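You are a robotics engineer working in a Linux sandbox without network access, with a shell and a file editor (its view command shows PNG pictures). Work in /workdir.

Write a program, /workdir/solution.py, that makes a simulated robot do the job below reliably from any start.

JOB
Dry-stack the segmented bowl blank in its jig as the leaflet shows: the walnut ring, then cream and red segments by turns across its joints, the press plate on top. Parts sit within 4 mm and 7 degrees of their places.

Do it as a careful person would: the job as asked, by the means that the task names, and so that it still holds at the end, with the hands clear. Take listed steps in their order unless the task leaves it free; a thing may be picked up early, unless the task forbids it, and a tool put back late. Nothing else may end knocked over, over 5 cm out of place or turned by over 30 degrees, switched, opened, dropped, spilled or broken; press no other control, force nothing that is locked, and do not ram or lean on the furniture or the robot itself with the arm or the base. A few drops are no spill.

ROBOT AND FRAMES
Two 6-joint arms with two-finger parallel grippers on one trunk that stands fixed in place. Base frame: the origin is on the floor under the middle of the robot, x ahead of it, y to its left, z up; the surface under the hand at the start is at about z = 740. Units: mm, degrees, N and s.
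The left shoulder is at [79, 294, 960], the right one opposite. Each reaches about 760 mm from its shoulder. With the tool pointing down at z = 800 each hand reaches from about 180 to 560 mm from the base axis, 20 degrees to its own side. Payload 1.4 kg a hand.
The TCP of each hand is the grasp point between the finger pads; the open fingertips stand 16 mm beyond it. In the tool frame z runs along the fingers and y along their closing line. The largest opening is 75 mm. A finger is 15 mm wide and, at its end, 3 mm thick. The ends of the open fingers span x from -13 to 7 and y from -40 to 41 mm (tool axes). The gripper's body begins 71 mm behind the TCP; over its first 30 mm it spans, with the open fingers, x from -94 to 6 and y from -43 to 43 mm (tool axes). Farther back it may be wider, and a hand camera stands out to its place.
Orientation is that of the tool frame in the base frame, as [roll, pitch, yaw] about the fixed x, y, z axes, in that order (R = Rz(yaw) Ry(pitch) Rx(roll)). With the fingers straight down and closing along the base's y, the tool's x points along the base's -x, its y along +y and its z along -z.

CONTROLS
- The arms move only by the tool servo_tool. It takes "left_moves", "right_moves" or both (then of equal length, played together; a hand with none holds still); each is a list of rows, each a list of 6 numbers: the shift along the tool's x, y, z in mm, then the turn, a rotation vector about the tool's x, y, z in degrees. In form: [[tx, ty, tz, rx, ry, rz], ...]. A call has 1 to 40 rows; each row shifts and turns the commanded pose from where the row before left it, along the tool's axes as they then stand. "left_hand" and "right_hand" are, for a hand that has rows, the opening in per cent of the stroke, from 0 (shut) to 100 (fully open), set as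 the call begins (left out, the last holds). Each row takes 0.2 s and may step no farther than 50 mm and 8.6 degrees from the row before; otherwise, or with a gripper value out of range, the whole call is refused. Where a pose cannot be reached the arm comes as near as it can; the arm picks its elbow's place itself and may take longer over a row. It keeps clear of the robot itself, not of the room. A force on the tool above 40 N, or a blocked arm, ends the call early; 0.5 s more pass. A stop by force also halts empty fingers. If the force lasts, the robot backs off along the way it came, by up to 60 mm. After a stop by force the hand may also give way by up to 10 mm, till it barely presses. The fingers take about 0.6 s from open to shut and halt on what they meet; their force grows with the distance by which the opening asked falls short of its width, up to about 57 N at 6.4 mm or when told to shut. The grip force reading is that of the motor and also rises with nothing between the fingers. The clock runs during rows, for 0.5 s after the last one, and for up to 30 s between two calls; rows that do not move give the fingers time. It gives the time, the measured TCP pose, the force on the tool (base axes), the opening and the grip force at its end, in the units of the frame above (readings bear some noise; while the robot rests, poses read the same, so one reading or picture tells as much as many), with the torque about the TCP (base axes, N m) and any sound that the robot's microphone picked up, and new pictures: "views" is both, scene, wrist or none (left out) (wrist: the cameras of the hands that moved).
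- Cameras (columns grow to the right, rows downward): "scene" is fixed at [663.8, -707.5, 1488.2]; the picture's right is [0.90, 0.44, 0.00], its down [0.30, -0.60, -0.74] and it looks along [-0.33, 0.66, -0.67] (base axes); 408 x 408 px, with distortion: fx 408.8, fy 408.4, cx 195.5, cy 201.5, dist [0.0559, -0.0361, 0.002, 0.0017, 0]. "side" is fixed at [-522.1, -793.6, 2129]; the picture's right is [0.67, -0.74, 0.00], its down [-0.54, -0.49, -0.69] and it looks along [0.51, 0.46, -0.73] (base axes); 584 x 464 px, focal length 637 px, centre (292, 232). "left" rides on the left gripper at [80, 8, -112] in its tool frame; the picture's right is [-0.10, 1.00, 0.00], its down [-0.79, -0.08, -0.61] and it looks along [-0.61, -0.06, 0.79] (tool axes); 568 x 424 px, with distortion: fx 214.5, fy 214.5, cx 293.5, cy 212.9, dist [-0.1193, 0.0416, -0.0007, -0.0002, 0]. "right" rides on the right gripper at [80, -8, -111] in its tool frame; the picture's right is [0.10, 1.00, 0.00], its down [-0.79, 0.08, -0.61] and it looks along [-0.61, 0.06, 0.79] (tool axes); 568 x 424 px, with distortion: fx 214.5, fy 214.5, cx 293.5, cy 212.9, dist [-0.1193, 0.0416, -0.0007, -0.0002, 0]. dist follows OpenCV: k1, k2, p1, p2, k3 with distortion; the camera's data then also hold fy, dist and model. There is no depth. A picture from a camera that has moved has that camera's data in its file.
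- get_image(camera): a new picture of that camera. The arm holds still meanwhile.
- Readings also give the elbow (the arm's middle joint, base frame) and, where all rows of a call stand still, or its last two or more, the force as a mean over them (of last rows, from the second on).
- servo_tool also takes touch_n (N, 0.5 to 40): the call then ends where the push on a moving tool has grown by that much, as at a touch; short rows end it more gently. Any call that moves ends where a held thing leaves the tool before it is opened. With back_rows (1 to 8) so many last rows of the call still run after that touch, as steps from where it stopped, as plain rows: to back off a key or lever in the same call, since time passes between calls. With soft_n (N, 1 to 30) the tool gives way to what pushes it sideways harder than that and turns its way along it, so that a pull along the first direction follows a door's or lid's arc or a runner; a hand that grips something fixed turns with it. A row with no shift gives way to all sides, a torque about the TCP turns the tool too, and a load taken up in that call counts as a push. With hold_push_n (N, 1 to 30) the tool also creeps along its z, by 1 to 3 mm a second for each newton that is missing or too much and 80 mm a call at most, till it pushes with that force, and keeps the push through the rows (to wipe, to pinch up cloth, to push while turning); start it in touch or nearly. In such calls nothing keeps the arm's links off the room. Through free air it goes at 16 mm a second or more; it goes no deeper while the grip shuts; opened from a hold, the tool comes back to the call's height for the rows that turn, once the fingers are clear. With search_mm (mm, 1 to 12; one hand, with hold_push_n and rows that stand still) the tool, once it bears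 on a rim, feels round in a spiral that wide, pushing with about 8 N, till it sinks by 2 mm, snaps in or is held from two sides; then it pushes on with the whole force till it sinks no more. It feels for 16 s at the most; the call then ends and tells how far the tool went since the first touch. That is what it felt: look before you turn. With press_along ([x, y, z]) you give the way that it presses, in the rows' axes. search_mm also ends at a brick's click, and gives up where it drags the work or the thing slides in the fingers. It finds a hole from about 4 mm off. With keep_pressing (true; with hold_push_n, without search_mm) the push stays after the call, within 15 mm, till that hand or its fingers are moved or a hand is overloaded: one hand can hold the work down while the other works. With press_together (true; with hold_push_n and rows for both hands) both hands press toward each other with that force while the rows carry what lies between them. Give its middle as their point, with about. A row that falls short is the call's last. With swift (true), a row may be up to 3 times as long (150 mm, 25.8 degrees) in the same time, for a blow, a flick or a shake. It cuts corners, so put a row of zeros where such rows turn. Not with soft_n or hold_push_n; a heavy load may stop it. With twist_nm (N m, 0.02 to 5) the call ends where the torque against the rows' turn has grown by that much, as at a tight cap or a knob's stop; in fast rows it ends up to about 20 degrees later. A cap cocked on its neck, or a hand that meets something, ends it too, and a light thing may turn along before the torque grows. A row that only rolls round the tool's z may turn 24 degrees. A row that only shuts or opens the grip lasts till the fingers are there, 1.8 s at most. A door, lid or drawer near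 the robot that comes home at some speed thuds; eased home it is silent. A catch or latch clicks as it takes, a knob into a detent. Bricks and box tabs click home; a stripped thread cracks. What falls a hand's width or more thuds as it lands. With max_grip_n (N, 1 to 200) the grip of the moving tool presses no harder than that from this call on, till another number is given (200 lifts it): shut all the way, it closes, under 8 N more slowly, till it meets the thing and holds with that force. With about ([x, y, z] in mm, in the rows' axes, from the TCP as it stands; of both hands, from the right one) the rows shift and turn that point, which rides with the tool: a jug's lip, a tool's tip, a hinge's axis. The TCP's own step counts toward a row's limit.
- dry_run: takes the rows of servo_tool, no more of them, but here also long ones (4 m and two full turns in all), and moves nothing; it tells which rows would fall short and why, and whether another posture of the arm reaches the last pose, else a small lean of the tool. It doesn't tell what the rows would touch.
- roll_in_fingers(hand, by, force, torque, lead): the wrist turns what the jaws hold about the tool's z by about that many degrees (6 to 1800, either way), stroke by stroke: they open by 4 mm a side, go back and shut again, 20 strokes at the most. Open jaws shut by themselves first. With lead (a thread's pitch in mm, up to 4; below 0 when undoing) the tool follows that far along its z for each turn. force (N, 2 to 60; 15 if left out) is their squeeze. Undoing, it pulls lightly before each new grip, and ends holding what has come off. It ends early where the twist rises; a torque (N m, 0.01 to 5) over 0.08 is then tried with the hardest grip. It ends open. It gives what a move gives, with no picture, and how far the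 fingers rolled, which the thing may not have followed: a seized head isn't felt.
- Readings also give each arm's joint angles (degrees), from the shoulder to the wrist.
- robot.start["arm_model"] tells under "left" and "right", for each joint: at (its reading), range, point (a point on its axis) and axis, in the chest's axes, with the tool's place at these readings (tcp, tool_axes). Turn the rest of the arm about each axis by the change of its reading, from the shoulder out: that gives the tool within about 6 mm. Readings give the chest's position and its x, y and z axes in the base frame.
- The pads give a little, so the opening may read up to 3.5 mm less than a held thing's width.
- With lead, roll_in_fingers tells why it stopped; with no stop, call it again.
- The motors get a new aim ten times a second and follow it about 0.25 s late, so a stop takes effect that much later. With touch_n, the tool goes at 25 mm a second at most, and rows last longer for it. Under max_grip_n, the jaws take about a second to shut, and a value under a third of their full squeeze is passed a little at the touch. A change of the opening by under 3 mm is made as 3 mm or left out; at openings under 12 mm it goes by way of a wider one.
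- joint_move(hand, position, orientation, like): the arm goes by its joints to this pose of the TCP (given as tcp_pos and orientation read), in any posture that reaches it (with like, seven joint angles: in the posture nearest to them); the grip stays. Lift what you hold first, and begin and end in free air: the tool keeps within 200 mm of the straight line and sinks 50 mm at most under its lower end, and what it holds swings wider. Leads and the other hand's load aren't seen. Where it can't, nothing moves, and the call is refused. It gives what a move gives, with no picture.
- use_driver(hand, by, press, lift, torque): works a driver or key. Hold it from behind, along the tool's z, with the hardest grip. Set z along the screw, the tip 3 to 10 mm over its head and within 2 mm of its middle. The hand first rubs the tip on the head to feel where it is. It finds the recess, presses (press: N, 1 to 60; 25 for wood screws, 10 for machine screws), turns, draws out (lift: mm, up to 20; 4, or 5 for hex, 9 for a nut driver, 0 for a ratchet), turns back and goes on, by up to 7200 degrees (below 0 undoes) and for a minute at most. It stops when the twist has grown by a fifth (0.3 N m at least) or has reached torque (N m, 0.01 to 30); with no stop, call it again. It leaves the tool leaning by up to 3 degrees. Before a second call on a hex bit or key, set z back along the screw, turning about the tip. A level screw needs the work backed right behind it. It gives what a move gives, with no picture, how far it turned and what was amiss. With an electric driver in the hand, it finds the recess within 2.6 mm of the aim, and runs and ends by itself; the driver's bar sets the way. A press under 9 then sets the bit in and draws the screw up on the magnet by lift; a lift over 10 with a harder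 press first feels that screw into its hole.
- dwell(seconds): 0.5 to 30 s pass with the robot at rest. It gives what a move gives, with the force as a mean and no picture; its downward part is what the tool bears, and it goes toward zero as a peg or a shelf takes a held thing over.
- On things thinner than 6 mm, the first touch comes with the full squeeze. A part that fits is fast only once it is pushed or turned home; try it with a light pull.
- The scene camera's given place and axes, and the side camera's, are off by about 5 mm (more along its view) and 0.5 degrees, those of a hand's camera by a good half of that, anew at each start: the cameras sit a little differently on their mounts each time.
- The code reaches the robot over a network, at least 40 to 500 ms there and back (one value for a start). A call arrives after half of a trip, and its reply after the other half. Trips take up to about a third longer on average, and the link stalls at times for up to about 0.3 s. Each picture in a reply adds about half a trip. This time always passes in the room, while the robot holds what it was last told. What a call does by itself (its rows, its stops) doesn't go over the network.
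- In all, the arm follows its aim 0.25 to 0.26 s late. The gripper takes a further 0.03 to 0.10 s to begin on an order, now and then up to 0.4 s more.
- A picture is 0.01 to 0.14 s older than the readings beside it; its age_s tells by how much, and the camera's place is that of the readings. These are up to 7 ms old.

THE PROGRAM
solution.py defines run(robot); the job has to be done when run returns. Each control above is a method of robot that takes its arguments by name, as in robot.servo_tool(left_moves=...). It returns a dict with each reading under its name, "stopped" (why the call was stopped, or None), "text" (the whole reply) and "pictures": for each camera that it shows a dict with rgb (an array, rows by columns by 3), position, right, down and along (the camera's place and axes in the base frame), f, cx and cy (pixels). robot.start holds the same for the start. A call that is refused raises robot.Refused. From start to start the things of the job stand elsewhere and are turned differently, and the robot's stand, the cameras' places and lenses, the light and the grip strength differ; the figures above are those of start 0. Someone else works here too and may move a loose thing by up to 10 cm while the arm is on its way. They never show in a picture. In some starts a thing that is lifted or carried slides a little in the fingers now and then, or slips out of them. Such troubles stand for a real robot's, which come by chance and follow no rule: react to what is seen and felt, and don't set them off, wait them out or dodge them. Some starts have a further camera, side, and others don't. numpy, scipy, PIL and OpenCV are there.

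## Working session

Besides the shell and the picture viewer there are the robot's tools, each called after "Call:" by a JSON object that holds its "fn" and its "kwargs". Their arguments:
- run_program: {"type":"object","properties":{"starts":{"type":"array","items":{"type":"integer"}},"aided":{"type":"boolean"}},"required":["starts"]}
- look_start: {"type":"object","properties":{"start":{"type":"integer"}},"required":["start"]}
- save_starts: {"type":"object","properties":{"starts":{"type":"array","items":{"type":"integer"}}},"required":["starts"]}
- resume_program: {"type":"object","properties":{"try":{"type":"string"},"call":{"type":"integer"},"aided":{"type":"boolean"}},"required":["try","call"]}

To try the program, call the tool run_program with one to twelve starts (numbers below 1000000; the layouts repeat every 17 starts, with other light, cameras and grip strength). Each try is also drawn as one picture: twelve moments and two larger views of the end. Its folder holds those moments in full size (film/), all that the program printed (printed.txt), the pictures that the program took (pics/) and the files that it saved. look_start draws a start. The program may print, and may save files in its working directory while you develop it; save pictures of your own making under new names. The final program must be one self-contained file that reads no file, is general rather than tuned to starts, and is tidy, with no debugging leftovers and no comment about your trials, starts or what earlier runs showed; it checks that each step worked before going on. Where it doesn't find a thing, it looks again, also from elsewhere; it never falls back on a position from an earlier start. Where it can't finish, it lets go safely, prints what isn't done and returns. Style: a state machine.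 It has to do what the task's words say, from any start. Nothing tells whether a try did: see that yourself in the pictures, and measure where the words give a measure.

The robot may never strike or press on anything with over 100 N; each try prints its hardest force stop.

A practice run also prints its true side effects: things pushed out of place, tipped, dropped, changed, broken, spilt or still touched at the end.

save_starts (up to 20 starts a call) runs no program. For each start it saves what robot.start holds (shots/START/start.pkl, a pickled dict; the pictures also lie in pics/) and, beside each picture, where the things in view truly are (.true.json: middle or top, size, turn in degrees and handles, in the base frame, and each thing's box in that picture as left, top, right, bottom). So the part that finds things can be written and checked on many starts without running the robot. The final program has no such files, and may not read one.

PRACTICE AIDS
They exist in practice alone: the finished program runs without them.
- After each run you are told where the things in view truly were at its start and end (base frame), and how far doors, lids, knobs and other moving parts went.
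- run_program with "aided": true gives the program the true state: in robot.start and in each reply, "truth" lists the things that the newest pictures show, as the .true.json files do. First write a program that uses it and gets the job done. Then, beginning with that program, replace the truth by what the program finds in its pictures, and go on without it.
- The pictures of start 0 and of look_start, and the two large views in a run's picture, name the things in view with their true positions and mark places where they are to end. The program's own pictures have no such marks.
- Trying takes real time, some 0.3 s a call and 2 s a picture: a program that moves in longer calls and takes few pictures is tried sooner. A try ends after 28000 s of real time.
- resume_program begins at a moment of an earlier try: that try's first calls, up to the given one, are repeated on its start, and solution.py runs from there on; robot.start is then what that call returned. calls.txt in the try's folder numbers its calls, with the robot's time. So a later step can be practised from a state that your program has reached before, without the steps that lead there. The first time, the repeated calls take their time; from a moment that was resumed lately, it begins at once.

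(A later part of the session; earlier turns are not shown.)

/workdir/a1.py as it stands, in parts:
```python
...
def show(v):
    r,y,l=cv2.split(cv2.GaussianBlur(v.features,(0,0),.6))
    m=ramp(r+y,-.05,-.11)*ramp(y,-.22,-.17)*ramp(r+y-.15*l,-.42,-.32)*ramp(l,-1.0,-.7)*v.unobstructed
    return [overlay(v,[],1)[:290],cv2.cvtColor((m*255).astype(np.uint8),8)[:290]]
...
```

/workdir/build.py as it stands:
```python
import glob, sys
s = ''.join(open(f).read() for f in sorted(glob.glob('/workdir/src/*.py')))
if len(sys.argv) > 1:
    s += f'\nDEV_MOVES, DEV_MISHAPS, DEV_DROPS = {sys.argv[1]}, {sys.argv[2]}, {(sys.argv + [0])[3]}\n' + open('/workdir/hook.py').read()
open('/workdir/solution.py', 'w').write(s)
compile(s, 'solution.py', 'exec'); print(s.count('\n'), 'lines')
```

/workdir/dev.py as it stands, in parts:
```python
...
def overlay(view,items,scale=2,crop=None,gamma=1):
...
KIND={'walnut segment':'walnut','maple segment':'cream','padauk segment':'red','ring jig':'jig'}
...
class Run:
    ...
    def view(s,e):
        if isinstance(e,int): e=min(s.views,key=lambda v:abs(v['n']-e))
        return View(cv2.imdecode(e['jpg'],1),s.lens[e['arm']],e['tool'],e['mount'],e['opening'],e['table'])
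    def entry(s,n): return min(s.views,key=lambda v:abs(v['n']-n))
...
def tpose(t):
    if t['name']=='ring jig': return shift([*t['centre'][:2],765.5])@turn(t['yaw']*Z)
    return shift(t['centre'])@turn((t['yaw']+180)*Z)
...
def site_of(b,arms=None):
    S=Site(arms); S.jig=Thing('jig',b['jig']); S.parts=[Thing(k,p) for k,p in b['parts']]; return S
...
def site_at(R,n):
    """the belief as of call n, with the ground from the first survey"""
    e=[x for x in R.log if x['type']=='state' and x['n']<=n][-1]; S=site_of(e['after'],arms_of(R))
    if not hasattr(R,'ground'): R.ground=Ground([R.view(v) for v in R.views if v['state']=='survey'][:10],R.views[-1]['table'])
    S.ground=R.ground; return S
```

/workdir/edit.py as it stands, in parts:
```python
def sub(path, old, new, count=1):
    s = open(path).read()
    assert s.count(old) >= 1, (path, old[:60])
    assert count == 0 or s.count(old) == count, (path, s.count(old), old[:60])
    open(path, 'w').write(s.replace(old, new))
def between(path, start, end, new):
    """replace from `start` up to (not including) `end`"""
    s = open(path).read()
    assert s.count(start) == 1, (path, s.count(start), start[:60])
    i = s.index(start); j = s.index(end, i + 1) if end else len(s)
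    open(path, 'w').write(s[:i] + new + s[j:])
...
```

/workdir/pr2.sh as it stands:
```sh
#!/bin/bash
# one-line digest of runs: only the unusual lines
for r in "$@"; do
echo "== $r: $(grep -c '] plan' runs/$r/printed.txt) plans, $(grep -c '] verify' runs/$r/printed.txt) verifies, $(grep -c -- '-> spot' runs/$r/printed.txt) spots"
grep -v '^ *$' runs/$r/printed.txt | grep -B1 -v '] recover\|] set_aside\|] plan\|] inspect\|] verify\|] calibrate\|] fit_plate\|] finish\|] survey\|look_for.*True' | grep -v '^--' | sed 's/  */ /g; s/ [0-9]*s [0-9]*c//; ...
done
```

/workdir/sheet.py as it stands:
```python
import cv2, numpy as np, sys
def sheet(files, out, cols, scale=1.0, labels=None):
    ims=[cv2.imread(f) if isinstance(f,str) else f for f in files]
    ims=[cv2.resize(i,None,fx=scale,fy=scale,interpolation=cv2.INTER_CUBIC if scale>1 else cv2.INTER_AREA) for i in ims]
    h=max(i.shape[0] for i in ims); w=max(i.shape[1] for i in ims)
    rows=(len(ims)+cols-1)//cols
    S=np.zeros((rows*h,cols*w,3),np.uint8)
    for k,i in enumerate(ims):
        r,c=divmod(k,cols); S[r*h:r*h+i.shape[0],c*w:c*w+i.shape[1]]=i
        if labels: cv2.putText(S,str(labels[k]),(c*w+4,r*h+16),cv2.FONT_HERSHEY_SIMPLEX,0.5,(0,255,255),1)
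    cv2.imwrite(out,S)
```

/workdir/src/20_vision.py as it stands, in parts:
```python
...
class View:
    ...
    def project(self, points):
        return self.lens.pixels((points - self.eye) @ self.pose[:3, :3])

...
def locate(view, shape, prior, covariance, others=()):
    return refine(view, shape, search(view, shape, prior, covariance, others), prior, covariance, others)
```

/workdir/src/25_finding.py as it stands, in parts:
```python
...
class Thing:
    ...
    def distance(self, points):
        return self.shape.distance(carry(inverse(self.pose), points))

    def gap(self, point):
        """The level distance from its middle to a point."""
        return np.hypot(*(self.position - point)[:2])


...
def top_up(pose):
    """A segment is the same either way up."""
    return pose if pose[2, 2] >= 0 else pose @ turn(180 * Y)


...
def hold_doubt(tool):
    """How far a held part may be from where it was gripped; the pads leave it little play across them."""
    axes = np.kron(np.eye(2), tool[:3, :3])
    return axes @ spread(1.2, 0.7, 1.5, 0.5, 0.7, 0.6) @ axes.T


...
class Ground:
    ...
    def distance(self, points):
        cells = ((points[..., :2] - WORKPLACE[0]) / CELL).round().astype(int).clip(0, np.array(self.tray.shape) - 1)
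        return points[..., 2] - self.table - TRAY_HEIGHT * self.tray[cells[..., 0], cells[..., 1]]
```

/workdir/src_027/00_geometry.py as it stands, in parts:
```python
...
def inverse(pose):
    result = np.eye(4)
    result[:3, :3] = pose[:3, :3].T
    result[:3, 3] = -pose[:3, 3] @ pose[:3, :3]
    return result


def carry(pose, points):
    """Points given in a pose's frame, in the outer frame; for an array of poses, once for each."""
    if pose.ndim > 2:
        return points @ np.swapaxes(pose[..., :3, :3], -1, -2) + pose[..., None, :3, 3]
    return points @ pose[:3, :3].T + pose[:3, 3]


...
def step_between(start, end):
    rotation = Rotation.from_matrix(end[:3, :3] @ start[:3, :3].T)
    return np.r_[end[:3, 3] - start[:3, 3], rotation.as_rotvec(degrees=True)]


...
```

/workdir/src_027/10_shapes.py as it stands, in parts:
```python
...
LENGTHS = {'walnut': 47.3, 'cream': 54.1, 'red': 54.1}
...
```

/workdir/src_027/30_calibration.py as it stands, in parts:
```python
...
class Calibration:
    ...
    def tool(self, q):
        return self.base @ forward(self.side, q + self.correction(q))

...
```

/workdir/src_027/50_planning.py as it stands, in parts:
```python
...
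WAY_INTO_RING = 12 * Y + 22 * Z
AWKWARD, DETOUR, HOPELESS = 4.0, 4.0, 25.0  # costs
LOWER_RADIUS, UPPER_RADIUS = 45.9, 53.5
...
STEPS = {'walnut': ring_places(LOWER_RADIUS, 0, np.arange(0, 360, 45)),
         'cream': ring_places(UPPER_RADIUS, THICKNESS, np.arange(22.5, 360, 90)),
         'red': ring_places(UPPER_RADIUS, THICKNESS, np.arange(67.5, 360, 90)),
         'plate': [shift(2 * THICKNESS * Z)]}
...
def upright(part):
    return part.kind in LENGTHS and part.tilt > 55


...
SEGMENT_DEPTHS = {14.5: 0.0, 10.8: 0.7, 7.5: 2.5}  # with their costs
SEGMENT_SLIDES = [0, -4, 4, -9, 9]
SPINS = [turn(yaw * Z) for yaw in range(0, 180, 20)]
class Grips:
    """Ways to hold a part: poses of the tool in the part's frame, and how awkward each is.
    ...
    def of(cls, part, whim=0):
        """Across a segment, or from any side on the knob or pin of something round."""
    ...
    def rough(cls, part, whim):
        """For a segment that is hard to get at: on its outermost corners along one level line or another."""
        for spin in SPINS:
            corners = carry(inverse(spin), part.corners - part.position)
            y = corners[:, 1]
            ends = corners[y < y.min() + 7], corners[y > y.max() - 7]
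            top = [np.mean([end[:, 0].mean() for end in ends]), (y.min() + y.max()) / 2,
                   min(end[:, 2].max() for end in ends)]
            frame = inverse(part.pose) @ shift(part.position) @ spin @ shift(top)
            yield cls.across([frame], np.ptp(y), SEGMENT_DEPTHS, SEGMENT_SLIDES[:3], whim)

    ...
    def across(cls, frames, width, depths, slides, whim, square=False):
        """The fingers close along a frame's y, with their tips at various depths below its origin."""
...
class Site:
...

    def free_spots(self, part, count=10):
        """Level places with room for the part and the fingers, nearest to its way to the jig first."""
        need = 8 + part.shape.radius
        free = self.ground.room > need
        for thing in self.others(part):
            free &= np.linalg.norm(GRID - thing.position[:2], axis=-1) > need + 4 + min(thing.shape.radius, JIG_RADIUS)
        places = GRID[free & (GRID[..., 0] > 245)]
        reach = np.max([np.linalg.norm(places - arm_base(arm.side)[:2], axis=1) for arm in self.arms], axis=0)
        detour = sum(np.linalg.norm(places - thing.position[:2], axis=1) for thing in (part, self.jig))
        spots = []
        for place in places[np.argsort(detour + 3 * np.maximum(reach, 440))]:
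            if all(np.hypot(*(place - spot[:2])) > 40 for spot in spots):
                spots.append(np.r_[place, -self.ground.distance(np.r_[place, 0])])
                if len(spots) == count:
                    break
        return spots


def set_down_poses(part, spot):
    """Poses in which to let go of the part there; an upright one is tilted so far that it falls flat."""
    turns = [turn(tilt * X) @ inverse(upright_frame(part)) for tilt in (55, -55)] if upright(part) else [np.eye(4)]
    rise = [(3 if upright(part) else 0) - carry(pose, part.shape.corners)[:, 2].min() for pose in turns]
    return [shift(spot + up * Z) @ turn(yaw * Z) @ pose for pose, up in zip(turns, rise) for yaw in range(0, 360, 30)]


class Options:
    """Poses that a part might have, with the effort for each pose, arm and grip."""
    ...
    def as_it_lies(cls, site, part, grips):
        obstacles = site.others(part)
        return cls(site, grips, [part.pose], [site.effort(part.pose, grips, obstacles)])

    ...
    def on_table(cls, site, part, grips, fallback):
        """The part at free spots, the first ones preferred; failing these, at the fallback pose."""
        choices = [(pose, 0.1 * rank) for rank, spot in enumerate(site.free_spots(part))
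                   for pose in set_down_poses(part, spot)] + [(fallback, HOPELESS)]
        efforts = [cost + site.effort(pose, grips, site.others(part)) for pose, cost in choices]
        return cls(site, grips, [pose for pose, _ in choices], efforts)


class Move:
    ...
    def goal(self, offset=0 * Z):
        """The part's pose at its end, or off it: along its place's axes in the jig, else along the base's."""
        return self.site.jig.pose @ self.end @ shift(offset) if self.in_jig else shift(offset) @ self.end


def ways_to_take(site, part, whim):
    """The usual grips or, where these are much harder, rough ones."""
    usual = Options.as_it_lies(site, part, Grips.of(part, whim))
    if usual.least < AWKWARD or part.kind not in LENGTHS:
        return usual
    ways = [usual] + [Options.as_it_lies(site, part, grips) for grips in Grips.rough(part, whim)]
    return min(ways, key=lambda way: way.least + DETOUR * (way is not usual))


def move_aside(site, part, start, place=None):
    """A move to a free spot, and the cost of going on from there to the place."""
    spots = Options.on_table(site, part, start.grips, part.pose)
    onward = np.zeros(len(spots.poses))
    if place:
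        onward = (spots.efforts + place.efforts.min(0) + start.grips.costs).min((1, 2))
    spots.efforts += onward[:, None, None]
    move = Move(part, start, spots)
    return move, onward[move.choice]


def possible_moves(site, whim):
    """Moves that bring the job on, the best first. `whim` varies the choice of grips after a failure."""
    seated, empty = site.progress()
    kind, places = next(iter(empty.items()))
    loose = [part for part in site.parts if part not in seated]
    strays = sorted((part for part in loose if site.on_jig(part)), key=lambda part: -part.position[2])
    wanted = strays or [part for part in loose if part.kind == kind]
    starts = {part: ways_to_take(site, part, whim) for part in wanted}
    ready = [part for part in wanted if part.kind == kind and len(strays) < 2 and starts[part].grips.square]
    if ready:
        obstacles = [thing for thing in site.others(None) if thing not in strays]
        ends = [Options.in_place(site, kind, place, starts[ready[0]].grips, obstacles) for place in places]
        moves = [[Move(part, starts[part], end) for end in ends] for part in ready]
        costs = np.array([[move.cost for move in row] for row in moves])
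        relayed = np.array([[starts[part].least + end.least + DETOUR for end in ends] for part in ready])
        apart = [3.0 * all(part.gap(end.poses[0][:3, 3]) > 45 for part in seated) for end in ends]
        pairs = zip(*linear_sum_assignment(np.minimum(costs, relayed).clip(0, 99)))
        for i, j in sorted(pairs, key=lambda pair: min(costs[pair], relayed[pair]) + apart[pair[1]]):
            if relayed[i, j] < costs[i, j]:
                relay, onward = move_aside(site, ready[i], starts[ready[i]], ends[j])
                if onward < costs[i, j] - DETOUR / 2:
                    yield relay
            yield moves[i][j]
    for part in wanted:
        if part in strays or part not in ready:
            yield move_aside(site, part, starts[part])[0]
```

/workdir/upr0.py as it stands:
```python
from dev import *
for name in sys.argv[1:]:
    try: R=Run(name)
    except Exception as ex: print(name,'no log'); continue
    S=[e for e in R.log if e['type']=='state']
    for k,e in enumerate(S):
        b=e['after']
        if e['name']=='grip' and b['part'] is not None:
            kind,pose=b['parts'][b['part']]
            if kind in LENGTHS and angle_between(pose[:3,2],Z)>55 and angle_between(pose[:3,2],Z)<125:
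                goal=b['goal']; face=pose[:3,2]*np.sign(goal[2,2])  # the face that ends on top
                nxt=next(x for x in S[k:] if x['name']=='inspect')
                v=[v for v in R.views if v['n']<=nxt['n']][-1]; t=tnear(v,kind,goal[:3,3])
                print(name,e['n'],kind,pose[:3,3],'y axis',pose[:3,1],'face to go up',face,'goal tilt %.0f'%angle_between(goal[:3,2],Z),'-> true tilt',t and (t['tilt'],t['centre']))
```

```bash
cd /workdir && cp -r src src_028 && python - <<'EOF'
from edit import *
sub(P, "AWKWARD, DETOUR, HOPELESS = 4.0, 4.0, 25.0  # costs", "AWKWARD, DETOUR, UPSIDE_DOWN, HOPELESS = 4.0, 4.0, 7.0, 25.0  # costs")
sub(P, """        for spin in SPINS:
            corners = carry(inverse(spin), part.corners - part.position)""", """        depths = {depth: cost + DETOUR for depth, cost in SEGMENT_DEPTHS.items()}
        for spin in SPINS:
            corners = carry(inverse(spin), part.corners - part.position)""")
sub(P, "yield cls.across([frame], np.ptp(y), SEGMENT_DEPTHS, SEGMENT_SLIDES[:3], whim)", "yield cls.across([frame], np.ptp(y), depths, SEGMENT_SLIDES[:3], whim)")
sub(P, """    def free_spots(self, part, count=10):""", """    def top_side(self, part):
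        \"\"\"A segment that has tumbled off a tray has its top away from it: 1 or -1 along its z, 0 if unknown.\"\"\"
        steps = np.outer(np.arange(15, 60, 5), part.pose[:3, 2] * (X + Y))
        drop = np.sum(self.ground.distance(part.position + steps) - self.ground.distance(part.position - steps))
        return np.sign(round(drop)) if upright(part) else 0

    def free_spots(self, part, count=10):""")
sub(P, """        \"\"\"The part at free spots, the first ones preferred; failing these, at the fallback pose.\"\"\"
        choices = [(pose, 0.1 * rank) for rank, spot in enumerate(site.free_spots(part))
                   for pose in set_down_poses(part, spot)] + [(fallback, HOPELESS)]
""", """        \"\"\"The part at free spots, best at the first ones and with its top up; failing these, at the fallback pose.\"\"\"
        top = site.top_side(part)
        choices = [(pose, 0.1 * rank + UPSIDE_DOWN * (top * pose[2, 2] < 0))
                   for rank, spot in enumerate(site.free_spots(part)) for pose in set_down_poses(part, spot)]
        choices.append((fallback, HOPELESS))
""")
between(P, "def ways_to_take(", "def move_aside(", '''def ways_to_take(site, part, whim):
    """The usual grips and, where these are hard, rough ones; the easiest kind first."""
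    ways = [Options.as_it_lies(site, part, Grips.of(part, whim))]
    if ways[0].least > AWKWARD and part.kind in LENGTHS:
        rough = (Options.as_it_lies(site, part, grips) for grips in Grips.rough(part, whim))
        ways += [way for way in rough if np.isfinite(way.least)]
    return sorted(ways, key=lambda way: way.least)[:5]


''')
sub(P, """    starts = {part: ways_to_take(site, part, whim) for part in wanted}
""", """    ways = {part: ways_to_take(site, part, whim) for part in wanted}
    starts = {part: ways[part][0] for part in wanted}
""")
sub(P, """            yield move_aside(site, part, starts[part])[0]
""", """            yield min((move_aside(site, part, way)[0] for way in ways[part]), key=lambda move: move.cost)
""")
sub(F, '"""A segment is the same either way up."""', '"""A segment has the same shape either way up."""')
EOF
cat edit.py; sed -n '/^def ways_to_take/,$p' src/50_planning.py; cat > upr2.py <<'EOF'
from dev import *
for name,n in [('028_start103',309),('028_start103',326),('021_start18',322),('020_start11',834),('015_start11',731),('014_start1',371),('017_start1',333)]:
    R=Run(name); S=site_at(R,n); t=time.time()
    m=next(m for m in possible_moves(S,0) if np.isfinite(m.cost))
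    print(name,n,m.part.position,'cost %.1f width %.0f'%(m.cost,m.width),m.arm.name,'to',m.goal()[:3,3],'face up',m.part.pose[:3,2]*np.sign(m.goal()[2,2]),'%.1fs'%(time.time()-t))
EOF
python upr2.py
```

```text
def sub(path, old, new, count=1):
    s = open(path).read()
    assert s.count(old) >= 1, (path, old[:60])
    assert count == 0 or s.count(old) == count, (path, s.count(old), old[:60])
    open(path, 'w').write(s.replace(old, new))
def between(path, start, end, new):
    """replace from `start` up to (not including) `end`"""
    s = open(path).read()
    assert s.count(start) == 1, (path, s.count(start), start[:60])
    i = s.index(start); j = s.index(end, i + 1) if end else len(s)
    open(path, 'w').write(s[:i] + new + s[j:])
V,F,C,A,P,J=['/workdir/src/'+f for f in('20_vision.py','25_finding.py','30_calibration.py','40_arm.py','50_planning.py','60_job.py')]
def ways_to_take(site, part, whim):
    """The usual grips and, where these are hard, rough ones; the easiest kind first."""
    ways = [Options.as_it_lies(site, part, Grips.of(part, whim))]
    if ways[0].least > AWKWARD and part.kind in LENGTHS:
        rough = (Options.as_it_lies(site, part, grips) for grips in Grips.rough(part, whim))
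        ways += [way for way in rough if np.isfinite(way.least)]
    return sorted(ways, key=lambda way: way.least)[:5]


def move_aside(site, part, start, place=None):
    """A move to a free spot, and the cost of going on from there to the place."""
    spots = Options.on_table(site, part, start.grips, part.pose)
    onward = np.zeros(len(spots.poses))
    if place:
        onward = (spots.efforts + place.efforts.min(0) + start.grips.costs).min((1, 2))
    spots.efforts += onward[:, None, None]
    move = Move(part, start, spots)
    return move, onward[move.choice]


def possible_moves(site, whim):
    """Moves that bring the job on, the best first. `whim` varies the choice of grips after a failure."""
    seated, empty = site.progress()
    kind, places = next(iter(empty.items()))
    loose = [part for part in site.parts if part not in seated]
    strays = sorted((part for part in loose if site.on_jig(part)), key=lambda part: -part.position[2])
    wanted = strays or [part for part in loose if part.kind == kind]
    ways = {part: ways_to_take(site, part, whim) for part in wanted}
    starts = {part: ways[part][0] for part in wanted}
    ready = [part for part in wanted if part.kind == kind and len(strays) < 2 and starts[part].grips.square]
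    if ready:
        obstacles = [thing for thing in site.others(None) if thing not in strays]
        ends = [Options.in_place(site, kind, place, starts[ready[0]].grips, obstacles) for place in places]
        moves = [[Move(part, starts[part], end) for end in ends] for part in ready]
        costs = np.array([[move.cost for move in row] for row in moves])
        relayed = np.array([[starts[part].least + end.least + DETOUR for end in ends] for part in ready])
        apart = [3.0 * all(part.gap(end.poses[0][:3, 3]) > 45 for part in seated) for end in ends]
        pairs = zip(*linear_sum_assignment(np.minimum(costs, relayed).clip(0, 99)))
        for i, j in sorted(pairs, key=lambda pair: min(costs[pair], relayed[pair]) + apart[pair[1]]):
            if relayed[i, j] < costs[i, j]:
                relay, onward = move_aside(site, ready[i], starts[ready[i]], ends[j])
                if onward < costs[i, j] - DETOUR / 2:
                    yield relay
            yield moves[i][j]
    for part in wanted:
        if part in strays or part not in ready:
            yield min((move_aside(site, part, way)[0] for way in ways[part]), key=lambda move: move.cost)
028_start103 309 [208.17 309.09 750.64] cost 13.2 width 18 left to [256.   196.   758.33] face up [-0.96  0.29  0.02] 12.6s
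028_start103 326 [196.36 301.39 752.22] cost 9.5 width 18 left to [256.   196.   758.31] face up [-0.64  0.77  0.03] 5.1s
021_start18 322 [210.05 309.02 748.52] cost 9.3 width 18 left to [256.   196.   757.64] face up [-0.96  0.28  0.03] 12.9s
020_start11 834 [ 261.76 -105.9   748.64] cost 0.7 width 18 right to [373.   -35.   765.95] face up [-0.98 -0.21 -0.  ] 5.7s
015_start11 731 [ 260.82 -105.26  749.5 ] cost 0.4 width 18 right to [331.   -35.   766.12] face up [-0.98 -0.21 -0.  ] 5.8s
014_start1 371 [447.93 112.32 774.43] cost 2.0 width 24 left to [445.15 112.19 774.31] face up [-0. -0.  1.] 0.2s
017_start1 333 [207.85 309.   748.83] cost 13.0 width 18 left to [256.   196.   757.39] face up [-0.96  0.28  0.03] 13.0s
```

```bash
cd /workdir && python build.py 55 14 0
```

```text
2237 lines
```

Call:
{"fn": "run_program", "kwargs": {"starts": [35,52,103,28,45,113], "aided": true}}

```text
start 35: the program ran to its end; ended at 1579 s after 813 calls; force stops 0; side effects: none; picture: runs/029_start35/film.png
truly, at the start (base frame, mm): ring jig middle [401.0, 99.0, 779.0], turned 16.0 degrees; walnut segment middle [210.0, 308.0, 752.0], turned -108.0 degrees; walnut segment middle [266.0, 390.0, 758.0], turned -78.0 degrees; walnut segment middle [277.0, 513.0, 758.0], turned -176.0 degrees; walnut segment middle [341.0, 298.0, 758.0], turned -93.0 degrees; walnut segment middle [339.0, 388.0, 758.0], turned -86.0 degrees; walnut segment middle [373.0, 481.0, 758.0], turned 91.0 degrees; walnut segment middle [396.0, 327.0, 758.0], turned -67.0 degrees; walnut segment middle [459.0, 338.0, 758.0], turned -44.0 degrees; maple segment middle [295.0, -139.0, 758.0], turned 96.0 degrees; padauk segment middle [256.0, -215.0, 758.0], turned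 27.0 degrees; maple segment middle [359.0, -106.0, 758.0], turned -84.0 degrees; padauk segment middle [354.0, -182.0, 758.0], turned 127.0 degrees; maple segment middle [423.0, -106.0, 758.0], turned -96.0 degrees; padauk segment middle [428.0, -182.0, 758.0], turned 36.0 degrees; maple segment middle [500.0, -68.0, 758.0], turned -92.0 degrees
truly, at the end (base frame, mm): ring jig middle [401.0, 99.0, 779.0], turned 15.0 degrees; walnut segment middle [413.0, 54.0, 775.0], turned 16.0 degrees; walnut segment middle [362.0, 122.0, 775.0], turned -120.0 degrees; walnut segment middle [446.0, 112.0, 775.0], turned 105.0 degrees; walnut segment middle [389.0, 144.0, 775.0], turned -165.0 degrees; walnut segment middle [440.0, 77.0, 775.0], turned 60.0 degrees; walnut segment middle [377.0, 60.0, 775.0], turned -31.0 degrees; walnut segment middle [424.0, 140.0, 775.0], turned 151.0 degrees; walnut segment middle [356.0, 88.0, 775.0], turned -75.0 degrees; maple segment middle [442.0, 132.0, 793.0], turned 128.0 degrees; padauk segment middle [407.0, 153.0, 793.0], turned 173.0 degrees; maple segment middle [434.0, 57.0, 793.0], turned 38.0 degrees; padauk segment middle [347.0, 106.0, 793.0], turned -97.0 degrees; maple segment middle [368.0, 141.0, 793.0], turned -141.0 degrees; padauk segment middle [454.0, 92.0, 793.0], turned 83.0 degrees; maple segment middle [359.0, 66.0, 793.0], turned -52.0 degrees

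start 52: the program ran to its end; ended at 1528 s after 817 calls; force stops 0; side effects: none; picture: runs/029_start52/film.png
truly, at the start (base frame, mm): ring jig middle [401.0, 99.0, 779.0], turned 15.0 degrees; walnut segment middle [210.0, 308.0, 752.0], turned -108.0 degrees; walnut segment middle [266.0, 390.0, 758.0], turned -78.0 degrees; walnut segment middle [278.0, 513.0, 758.0], turned -176.0 degrees; walnut segment middle [341.0, 298.0, 758.0], turned -93.0 degrees; walnut segment middle [339.0, 388.0, 758.0], turned -86.0 degrees; walnut segment middle [373.0, 481.0, 758.0], turned 91.0 degrees; walnut segment middle [396.0, 327.0, 758.0], turned -67.0 degrees; walnut segment middle [459.0, 338.0, 758.0], turned -44.0 degrees; maple segment middle [295.0, -139.0, 758.0], turned 96.0 degrees; padauk segment middle [256.0, -215.0, 758.0], turned 27.0 degrees; maple segment middle [359.0, -106.0, 758.0], turned -84.0 degrees; padauk segment middle [354.0, -182.0, 758.0], turned 127.0 degrees; maple segment middle [423.0, -106.0, 758.0], turned -96.0 degrees; padauk segment middle [428.0, -182.0, 758.0], turned 36.0 degrees; maple segment middle [500.0, -68.0, 758.0], turned -92.0 degrees
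truly, at the end (base frame, mm): ring jig middle [401.0, 99.0, 779.0], turned 15.0 degrees; walnut segment middle [413.0, 55.0, 775.0], turned 14.0 degrees; walnut segment middle [356.0, 87.0, 775.0], turned -75.0 degrees; walnut segment middle [445.0, 112.0, 775.0], turned 105.0 degrees; walnut segment middle [388.0, 144.0, 775.0], turned -164.0 degrees; walnut segment middle [361.0, 122.0, 775.0], turned -120.0 degrees; walnut segment middle [441.0, 76.0, 775.0], turned 60.0 degrees; walnut segment middle [423.0, 140.0, 775.0], turned 151.0 degrees; walnut segment middle [377.0, 60.0, 775.0], turned -30.0 degrees; maple segment middle [444.0, 133.0, 793.0], turned 128.0 degrees; padauk segment middle [455.0, 94.0, 793.0], turned 83.0 degrees; maple segment middle [435.0, 57.0, 793.0], turned 38.0 degrees; padauk segment middle [348.0, 105.0, 793.0], turned -96.0 degrees; maple segment middle [360.0, 66.0, 793.0], turned -51.0 degrees; padauk segment middle [394.0, 46.0, 793.0], turned -6.0 degrees; maple segment middle [367.0, 140.0, 793.0], turned -141.0 degrees

start 103: the program ran to its end; ended at 1526 s after 769 calls; force stops 0; side effects: none; picture: runs/029_start103/film.png
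truly, at the start (base frame, mm): ring jig middle [401.0, 99.0, 779.0], turned 16.0 degrees; walnut segment middle [210.0, 308.0, 752.0], turned -108.0 degrees; walnut segment middle [266.0, 390.0, 758.0], turned -78.0 degrees; walnut segment middle [277.0, 513.0, 758.0], turned -176.0 degrees; walnut segment middle [341.0, 298.0, 758.0], turned -93.0 degrees; walnut segment middle [339.0, 388.0, 758.0], turned -86.0 degrees; walnut segment middle [373.0, 481.0, 758.0], turned 91.0 degrees; walnut segment middle [396.0, 327.0, 758.0], turned -67.0 degrees; walnut segment middle [459.0, 338.0, 758.0], turned -44.0 degrees; maple segment middle [295.0, -139.0, 758.0], turned 96.0 degrees; padauk segment middle [256.0, -215.0, 758.0], turned 27.0 degrees; maple segment middle [359.0, -106.0, 758.0], turned -84.0 degrees; padauk segment middle [354.0, -182.0, 758.0], turned 127.0 degrees; maple segment middle [423.0, -106.0, 758.0], turned -96.0 degrees; padauk segment middle [428.0, -182.0, 758.0], turned 36.0 degrees; maple segment middle [500.0, -68.0, 758.0], turned -92.0 degrees
truly, at the end (base frame, mm): ring jig middle [401.0, 99.0, 779.0], turned 15.0 degrees; walnut segment middle [413.0, 55.0, 775.0], turned 15.0 degrees; walnut segment middle [378.0, 61.0, 775.0], turned -30.0 degrees; walnut segment middle [445.0, 111.0, 775.0], turned 106.0 degrees; walnut segment middle [389.0, 144.0, 775.0], turned -164.0 degrees; walnut segment middle [356.0, 88.0, 775.0], turned -74.0 degrees; walnut segment middle [362.0, 122.0, 775.0], turned -119.0 degrees; walnut segment middle [424.0, 140.0, 775.0], turned 151.0 degrees; walnut segment middle [442.0, 76.0, 775.0], turned 60.0 degrees; maple segment middle [442.0, 131.0, 793.0], turned 128.0 degrees; padauk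 segment middle [454.0, 93.0, 793.0], turned 83.0 degrees; maple segment middle [434.0, 57.0, 793.0], turned 38.0 degrees; padauk segment middle [348.0, 106.0, 793.0], turned -97.0 degrees; maple segment middle [368.0, 141.0, 793.0], turned -141.0 degrees; padauk segment middle [394.0, 47.0, 793.0], turned -7.0 degrees; maple segment middle [358.0, 66.0, 793.0], turned -52.0 degrees

start 28: the program ran to its end; ended at 2145 s after 931 calls; force stops 0; side effects: none; picture: runs/029_start28/film.png
truly, at the start (base frame, mm): ring jig middle [408.0, 129.0, 779.0], turned 95.0 degrees; walnut segment middle [308.0, 330.0, 758.0], turned 85.0 degrees; walnut segment middle [331.0, 442.0, 758.0], turned -97.0 degrees; walnut segment middle [332.0, 593.0, 756.0], turned -49.0 degrees; walnut segment middle [387.0, 350.0, 758.0], turned -96.0 degrees; walnut segment middle [391.0, 440.0, 758.0], turned -89.0 degrees; walnut segment middle [395.0, 530.0, 758.0], turned -95.0 degrees; walnut segment middle [444.0, 357.0, 758.0], turned 39.0 degrees; walnut segment middle [517.0, 344.0, 758.0], turned -94.0 degrees; maple segment middle [330.0, -48.0, 758.0], turned -84.0 degrees; padauk segment middle [262.0, -105.0, 753.0], turned -78.0 degrees; maple segment middle [394.0, -47.0, 758.0], turned -83.0 degrees; padauk segment middle [394.0, -134.0, 758.0], turned -27.0 degrees; maple segment middle [458.0, -45.0, 758.0], turned -95.0 degrees; padauk segment middle [462.0, -198.0, 758.0], turned 165.0 degrees; maple segment middle [527.0, -69.0, 758.0], turned 152.0 degrees
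truly, at the end (base frame, mm): ring jig middle [408.0, 129.0, 779.0], turned 95.0 degrees; walnut segment middle [362.0, 126.0, 775.0], turned -85.0 degrees; walnut segment middle [444.0, 99.0, 775.0], turned 50.0 degrees; walnut segment middle [453.0, 133.0, 775.0], turned 95.0 degrees; walnut segment middle [372.0, 159.0, 775.0], turned -130.0 degrees; walnut segment middle [436.0, 165.0, 775.0], turned 140.0 degrees; walnut segment middle [403.0, 175.0, 775.0], turned -175.0 degrees; walnut segment middle [378.0, 94.0, 775.0], turned -39.0 degrees; walnut segment middle [412.0, 82.0, 775.0], turned 5.0 degrees; maple segment middle [433.0, 83.0, 793.0], turned 27.0 degrees; padauk segment middle [460.0, 113.0, 793.0], turned 72.0 degrees; maple segment middle [361.0, 104.0, 793.0], turned -63.0 degrees; padauk segment middle [393.0, 77.0, 793.0], turned -18.0 degrees; maple segment middle [383.0, 177.0, 793.0], turned -152.0 degrees; padauk segment middle [425.0, 180.0, 793.0], turned 163.0 degrees; maple segment middle [455.0, 153.0, 793.0], turned 118.0 degrees

start 45: the program ran to its end; ended at 1630 s after 859 calls; force stops 0; side effects: none; picture: runs/029_start45/film.png
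truly, at the start (base frame, mm): ring jig middle [408.0, 129.0, 779.0], turned 95.0 degrees; walnut segment middle [308.0, 330.0, 758.0], turned 85.0 degrees; walnut segment middle [331.0, 442.0, 758.0], turned -97.0 degrees; walnut segment middle [332.0, 593.0, 756.0], turned -49.0 degrees; walnut segment middle [387.0, 350.0, 758.0], turned -96.0 degrees; walnut segment middle [391.0, 440.0, 758.0], turned -89.0 degrees; walnut segment middle [394.0, 530.0, 758.0], turned -95.0 degrees; walnut segment middle [443.0, 358.0, 758.0], turned 39.0 degrees; walnut segment middle [517.0, 345.0, 758.0], turned -94.0 degrees; maple segment middle [330.0, -48.0, 758.0], turned -84.0 degrees; padauk segment middle [262.0, -105.0, 753.0], turned -78.0 degrees; maple segment middle [394.0, -47.0, 758.0], turned -83.0 degrees; padauk segment middle [394.0, -134.0, 758.0], turned -27.0 degrees; maple segment middle [458.0, -45.0, 758.0], turned -95.0 degrees; padauk segment middle [463.0, -198.0, 758.0], turned 165.0 degrees; maple segment middle [527.0, -69.0, 758.0], turned 152.0 degrees
truly, at the end (base frame, mm): ring jig middle [408.0, 129.0, 779.0], turned 95.0 degrees; walnut segment middle [444.0, 99.0, 775.0], turned 50.0 degrees; walnut segment middle [403.0, 174.0, 775.0], turned -174.0 degrees; walnut segment middle [372.0, 158.0, 775.0], turned -129.0 degrees; walnut segment middle [362.0, 125.0, 775.0], turned -85.0 degrees; walnut segment middle [455.0, 133.0, 775.0], turned 95.0 degrees; walnut segment middle [413.0, 83.0, 775.0], turned 6.0 degrees; walnut segment middle [378.0, 94.0, 775.0], turned -40.0 degrees; maple segment middle [360.0, 104.0, 793.0], turned -62.0 degrees; padauk segment middle [458.0, 115.0, 793.0], turned 73.0 degrees; maple segment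 middle [432.0, 83.0, 793.0], turned 28.0 degrees; padauk segment middle [357.0, 145.0, 793.0], turned -107.0 degrees; maple segment middle [455.0, 154.0, 793.0], turned 118.0 degrees; padauk segment middle [392.0, 78.0, 793.0], turned -17.0 degrees; maple segment middle [383.0, 176.0, 793.0], turned -151.0 degrees; padauk segment middle [423.0, 180.0, 793.0], turned 164.0 degrees

start 113: the program ran to its end; ended at 1883 s after 855 calls; force stops 0; side effects: none; picture: runs/029_start113/film.png
truly, at the start (base frame, mm): ring jig middle [408.0, 129.0, 779.0], turned 95.0 degrees; walnut segment middle [308.0, 330.0, 758.0], turned 85.0 degrees; walnut segment middle [331.0, 442.0, 758.0], turned -97.0 degrees; walnut segment middle [332.0, 593.0, 756.0], turned -49.0 degrees; walnut segment middle [387.0, 350.0, 758.0], turned -96.0 degrees; walnut segment middle [391.0, 440.0, 758.0], turned -89.0 degrees; walnut segment middle [395.0, 530.0, 758.0], turned -95.0 degrees; walnut segment middle [444.0, 357.0, 758.0], turned 39.0 degrees; walnut segment middle [517.0, 344.0, 758.0], turned -94.0 degrees; maple segment middle [330.0, -48.0, 758.0], turned -84.0 degrees; padauk segment middle [262.0, -105.0, 753.0], turned -78.0 degrees; maple segment middle [394.0, -47.0, 758.0], turned -83.0 degrees; padauk segment middle [394.0, -134.0, 758.0], turned -27.0 degrees; maple segment middle [458.0, -45.0, 758.0], turned -95.0 degrees; padauk segment middle [462.0, -198.0, 758.0], turned 165.0 degrees; maple segment middle [527.0, -69.0, 758.0], turned 152.0 degrees
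truly, at the end (base frame, mm): ring jig middle [408.0, 129.0, 779.0], turned 95.0 degrees; walnut segment middle [403.0, 175.0, 775.0], turned -174.0 degrees; walnut segment middle [437.0, 165.0, 775.0], turned 141.0 degrees; walnut segment middle [361.0, 124.0, 775.0], turned -85.0 degrees; walnut segment middle [454.0, 134.0, 775.0], turned 96.0 degrees; walnut segment middle [379.0, 93.0, 775.0], turned -40.0 degrees; walnut segment middle [444.0, 99.0, 775.0], turned 51.0 degrees; walnut segment middle [412.0, 83.0, 775.0], turned 5.0 degrees; walnut segment middle [373.0, 159.0, 775.0], turned -129.0 degrees; maple segment middle [362.0, 104.0, 793.0], turned -63.0 degrees; padauk segment middle [424.0, 180.0, 793.0], turned 163.0 degrees; maple segment middle [432.0, 82.0, 793.0], turned 27.0 degrees; padauk segment middle [392.0, 77.0, 793.0], turned -18.0 degrees; maple segment middle [383.0, 175.0, 793.0], turned -152.0 degrees; padauk segment middle [356.0, 144.0, 793.0], turned -107.0 degrees; maple segment middle [455.0, 153.0, 793.0], turned 118.0 degrees
```

```bash
cd /workdir; R="029_start35 029_start52 029_start103 029_start28 029_start45 029_start113"; ./pr2.sh $R; python upr0.py $R; cat > endchk.py <<'EOF'
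from dev import *
# true misses in the last views of each run (all parts seen in the last verify)
for name in sys.argv[1:]:
    R=Run(name); seen={}
    last=[v for v in R.views if v['truth']][-3:]
    w=[]
    for e in last:
        J=[t for t in e['truth'] if t['name']=='ring jig']
        if not J: continue
        Jt=tpose(J[0])
        for t in e['truth']:
            k=KIND.get(t['name'],'jig')
            if k!='jig':
                places=STEPS['walnut'] if k=='walnut' else STEPS['cream']+STEPS['red']
                m=min((step_between(pl,inverse(Jt)@tpose(t)) for pl in places),key=lambda m:np.linalg.norm(m[:3]))
                w.append([np.hypot(*m[:2]),abs(m[2]),t['tilt'],abs(m[5])])
    print(name,len(w),np.max(w,0))
EOF
python endchk.py $R
```

```text
== 029_start35: 22 plans, 9 verifies, 4 spots
[812] verify None worst [1.7 0.9 0.4 1.5]
The blank is stacked and the press plate is on.
== 029_start52: 21 plans, 6 verifies, 3 spots
[355] plan cream [501.4 -68.6 757.4] tilt 0 right cost 1.1 lean 10 -> jig [-49.4 -20.5 27. ]
fit_segment: the part lies askew in the fingers
[816] verify None worst [1.3 1.2 0.6 1.8]
The blank is stacked and the press plate is on.
== 029_start103: 22 plans, 6 verifies, 5 spots
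[768] verify None worst [1.7 1. 0.9 0.8]
The blank is stacked and the press plate is on.
== 029_start28: 23 plans, 9 verifies, 5 spots
[309] plan walnut [390.9 442.7 758.2] tilt 0 left cost 1.4 lean 0 -> jig [45.9 0. 9. ]
grip: the fingers do not hold the walnut part
[930] verify None worst [2.3 1.1 1.1 1.4]
The blank is stacked and the press plate is on.
== 029_start45: 25 plans, 7 verifies, 6 spots
[339] plan cream [330.6 -47.6 757.1] tilt 0 left cost 0.7 lean 0 -> jig [20.5 -49.4 27. ]
grip: the fingers do not hold the cream part
[858] verify None worst [1.7 1.2 0.4 2. ]
The blank is stacked and the press plate is on.
== 029_start113: 26 plans, 9 verifies, 7 spots
[466] plan cream [346.3 -33.5 757.5] tilt 0 left cost 0.5 lean 0 -> jig [-20.5 49.4 27. ]
grip: the fingers do not hold the cream part
[854] verify None worst [1.8 0.9 0.8 1.3]
The blank is stacked and the press plate is on.
029_start35 298 walnut [208.18 307.63 750.32] y axis [-0.03  0.01 -1.  ] face to go up [-0.95  0.31  0.03] goal tilt 35 -> true tilt (0, [273.0, 202.0, 749.0])
029_start52 304 walnut [208.73 308.87 747.26] y axis [-0.01  0.02 -1.  ] face to go up [-0.95  0.32  0.02] goal tilt 35 -> true tilt (0, [273.0, 200.0, 749.0])
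029_start103 306 walnut [208.23 308.64 750.97] y axis [-0.02  0.01 -1.  ] face to go up [-0.95  0.31  0.03] goal tilt 35 -> true tilt (0, [268.0, 199.0, 749.0])
029_start28 852 red [ 260.12 -102.16  750.21] y axis [-0.02  0.02 -1.  ] face to go up [-0.98 -0.22  0.01] goal tilt 35 -> true tilt (0, [332.0, -47.0, 758.0])
029_start45 769 red [ 261.84 -104.03  751.72] y axis [-0.02  0.01 -1.  ] face to go up [-0.98 -0.21  0.01] goal tilt 35 -> true tilt (0, [337.0, -42.0, 758.0])
029_start113 772 red [ 261.04 -103.17  752.52] y axis [-0.02  0.01 -1.  ] face to go up [-0.98 -0.22  0.02] goal tilt 35 -> true tilt (0, [330.0, -43.0, 758.0])
029_start35 45 [1.51 0.5  0.   1.5 ]
029_start52 45 [2.2 0.5 0.  1.5]
029_start103 45 [1.75 0.5  0.   1.5 ]
029_start28 45 [1.72 0.5  0.   1.  ]
029_start45 45 [2.33 0.5  0.   2.  ]
029_start113 45 [1.62 0.5  0.   1.  ]
```

```bash
cd /workdir && grep -A8 "^\[355 " runs/029_start52/printed.txt | cut -c1-160; python an1.py 029_start52 355 400 2>&1 | cut -c1-170 | head -60
```

```text
[355 654s 97c] verify cream worst [1.3 0.3 0.4 1.2]
[355 654s 98c] plan cream [501.4 -68.6 757.4] tilt 0 right cost 1.1 lean 10 -> jig [-49.4 -20.5  27. ]
fit_segment: the part lies askew in the fingers
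[377 696s 99c] recover 
[383 708s 99c] set_aside 
[412 764s 127c] survey [('walnut', 8), ('cream', 4), ('red', 4), ('plate', 1)] merit 0.74
[412 764s 128c] plan cream [302.1  15.1 748.4] tilt 0 left cost 0.5 lean 0 -> jig [-20.5  49.4  27. ]
[450 846s 130c] inspect miss [-0.8 -1.1 -0.2 -2. ]
[450 846s 130c] plan cream [ 425.  -105.6  757.4] tilt 0 right cost 0.6 lean 0 -> jig [-49.4 -20.5  27. ]
[483 903s 132c] inspect miss [ 2.2 -1.1 -0.2  0.6]
356 appro 20 [287.  404.7 979.8] dq [-48.7 -16.3  -4.6  36.2   2.6 -73.7] Fz -1 
357 appro 3 [ 287.2 -406.6  980. ] dq [ 0.   0.1  0.  -0.1  0.   0.1] Fz 0 
358 appro 25 [504.4 -65.2 851.8] dq [ 46.6  43.5 -29.2 -18.6 -10.1 114.2] Fz 0 
359 appro 0 [504.7 -65.4 852.2] dq [-0.   0.  -0.1  0.1 -0.  -0. ] Fz 0 
361 grip 8 [499.2 -65.3 792.9] dq [ 0.5  4.6  5.6 -9.2  0.6  0.8] Fz 0 
362 grip 7 [500.3 -65.1 765.9] dq [-0.1  3.3  0.7 -3.9 -0.4 -0. ] Fz 0 
363 grip 2 [499.6 -64.  766.8] dq [ 0.1 -0.1 -0.   0.1 -0.1 -0.2] Fz 0 
364 grip 2 [499.6 -63.8 766.9] dq [ 0.1 -0.1  0.1 -0.1  0.3  0. ] Fz -1 
365 grip 2 [500.8 -61.9 767.7] dq [-0.1  0.1 -0.1 -0.4 -0.8  0. ] Fz 0 
366 grip 2 [500.4 -64.2 766.6] dq [ 0.1 -0.  -0.   0.4  0.9 -0.1] Fz 0 
367 grip 2 [501.5 -64.4 768.7] dq [-0.  -0.2 -0.1  0.2  0.1 -0. ] Fz -1 
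368 grip 6 [500.5 -64.5 767.8] dq [ 0.  -0.   0.3 -0.2 -0.   0. ] Fz 0 
369 grip 7 [499.  -65.1 791. ] dq [-0.  -2.9 -0.3  3.2 -0.1  0.1] Fz -1 
370 carry 8 [-192.5  -27.1   46.    -0.     0.1  -40.4] dq [-0.  -4.4 -5.5  9.8 -0.1 -0.1] Fz -1 
371 carry 13 [ 1.2 -0.  45.9  0.2  0.1 -0.3] dq [ 22.5   0.7  -1.8   4.   -1.  -17.9] Fz -1 
372 carry 0 [ 1.  -0.  45.9  0.2  0.1 -0.3] dq [-0.  0. -0.  0. -0. -0.] Fz 0 
   take_ [ 0.9 -0.7 45.1  0.2  0.3 -0.2] true [ 0.2 -0.7 45.5 -0.5] q [44. 46. 72. 58. 79. 92.]
374 fit_s 6 [-0.1 11.6 20.7  0.2  0.1  0. ] dq [-0.  -0.9  7.5 -6.6 -0.2 -0.3] Fz -1 
375 fit_s 7 [-0.  11.2  7.  -0.   0.1  0.1] dq [ 0.   1.2  1.2 -2.6 -0.  -0. ] Fz 0 
376 fit_s 5 [-0.1 14.2 -1.1  1.1 -0.   0.1] dq [-0.   1.1  0.  -0.  -0.2 -0. ] Fz 4 
   take_ [-0.1 14.2 -1.1  1.1 -0.   0.1] true [-0.3 13.5  0.5 -0.5] q [44. 47. 81. 49. 79. 92.]
   touch [-0.1 14.2 -1.1  1.1 -0.   0.1] true [-0.3 13.5  0.5 -0.5] q [44. 47. 81. 49. 79. 92.]
378 carry 8 [ 15.2 -59.3  89.5   1.1   0.2   8.2] dq [ 0.1 -3.9 -4.4  8.3  0.1 -0. ] Fz 1 
379 carry 9 [ 0.  -1.  88.7 -0.2  0.3  0.1] dq [  0.3 -15.9  26.6 -13.3   0.6   8.4] Fz 0 
380 carry 0 [-0.1 -0.8 88.5 -0.1  0.3  0.2] dq [-0.   0.1 -0.   0.1 -0.  -0. ] Fz -1 
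381 set_a 9 [-1.1  2.4 21.1  0.3  0.2  0. ] dq [ -0.    7.8   5.4 -12.9  -0.1   0.1] Fz 0 
382 set_a 2 [-0.5 -0.1 21.8 -0.2  0.1 -0.1] dq [-0.  -0.  -0.1 -0.4 -0.   0.1] Fz 1 
383 set_a 10 [ 0.   1.8 -0.2  0.   0.1 -0. ] dq [ 0.2  3.1  1.  -3.9 -0.   0.1] Fz 1 
384 relea 3 [ 0.1  1.6 -0.1  0.   0.1  0.1] dq [-0.   0.  -0.1  0.1 -0.  -0.1] Fz 1 
385 relea 8 [ 0.3  2.1 27.6 -0.1  0.1  0. ] dq [ 0.  -4.2 -0.8  4.8  0.   0. ] Fz 0 
386 inspe 8 [302.2  17.7 846.3] dq [-0.2 -7.4 -4.1 11.  -0.  -0.1] Fz -2 
388 surve 3 [302.1  17.7 846.4] dq [ 0. -0.  0.  0.  0.  0.] Fz -1 
389 surve 28 [387.8  81.6 898.8] dq [   6.5   30.   -67.4   28.9   10.3 -102.7] Fz -2 
391 surve 3 [386.7  79.5 896.1] dq [-0.   0.1  0.4  0.2  0.  -0.1] Fz -2 
392 surve 16 [ 436.2 -162.1  949.3] dq [-29.7 -19.8  24.1   6.6  -0.4  -0.6] Fz -3 
394 surve 13 [ 266.2 -181.1  949.3] dq [ 10.5 -31.6  45.   -7.2  -0.4   0.6] Fz 0 
396 surve 17 [ 263.7 -444.3  950.4] dq [-67.5   1.8  -2.4   0.2   1.5  -2.6] Fz -1 
398 surve 12 [ 435.2 -437.   951.5] dq [ 15.7  28.7 -41.3   6.5  -0.7   0.9] Fz -1 
400 surve 12 [ 286.3 -406.4  981.6] dq [ -5.2 -34.8  39.6  -4.7   0.5  -0.4] Fz -1 
```

```bash
cd /workdir && cat > ask1.py <<'EOF'
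from dev import *
R=Run('029_start52'); ims=[]
for n in (373,377):
    e=R.entry(n); v=R.view(e); b=e['before']; S=site_of(b); part=S.parts[b['part']]
    others=[o for o in S.parts if o is not part and o.gap(v.tool[:3,3])<80]
    fit=locate(v,part.shape,v.tool@b['first'],hold_doubt(v.tool),others)
    print(e['n'],fit.support,fit.count,step_between(v.tool@b['first'],fit.pose))
    c=v.project(fit.pose[:3,3])
    ims+= [overlay(v,[],4,(c,70)),overlay(v,[(part.shape,fit.pose,(0,255,0),others)],4,(c,70))]
cv2.imwrite('v/show.png',np.vstack([np.hstack(ims[:2]),np.hstack(ims[2:])]))
EOF
python ask1.py
```

```text
373 0.9560633363319357 19 [-0.53  0.33 -0.56 -0.45 -0.25 -0.32]
377 0.48423588304355325 16 [ 2.8  -2.77  0.91 -0.12  0.04 -0.3 ]
```

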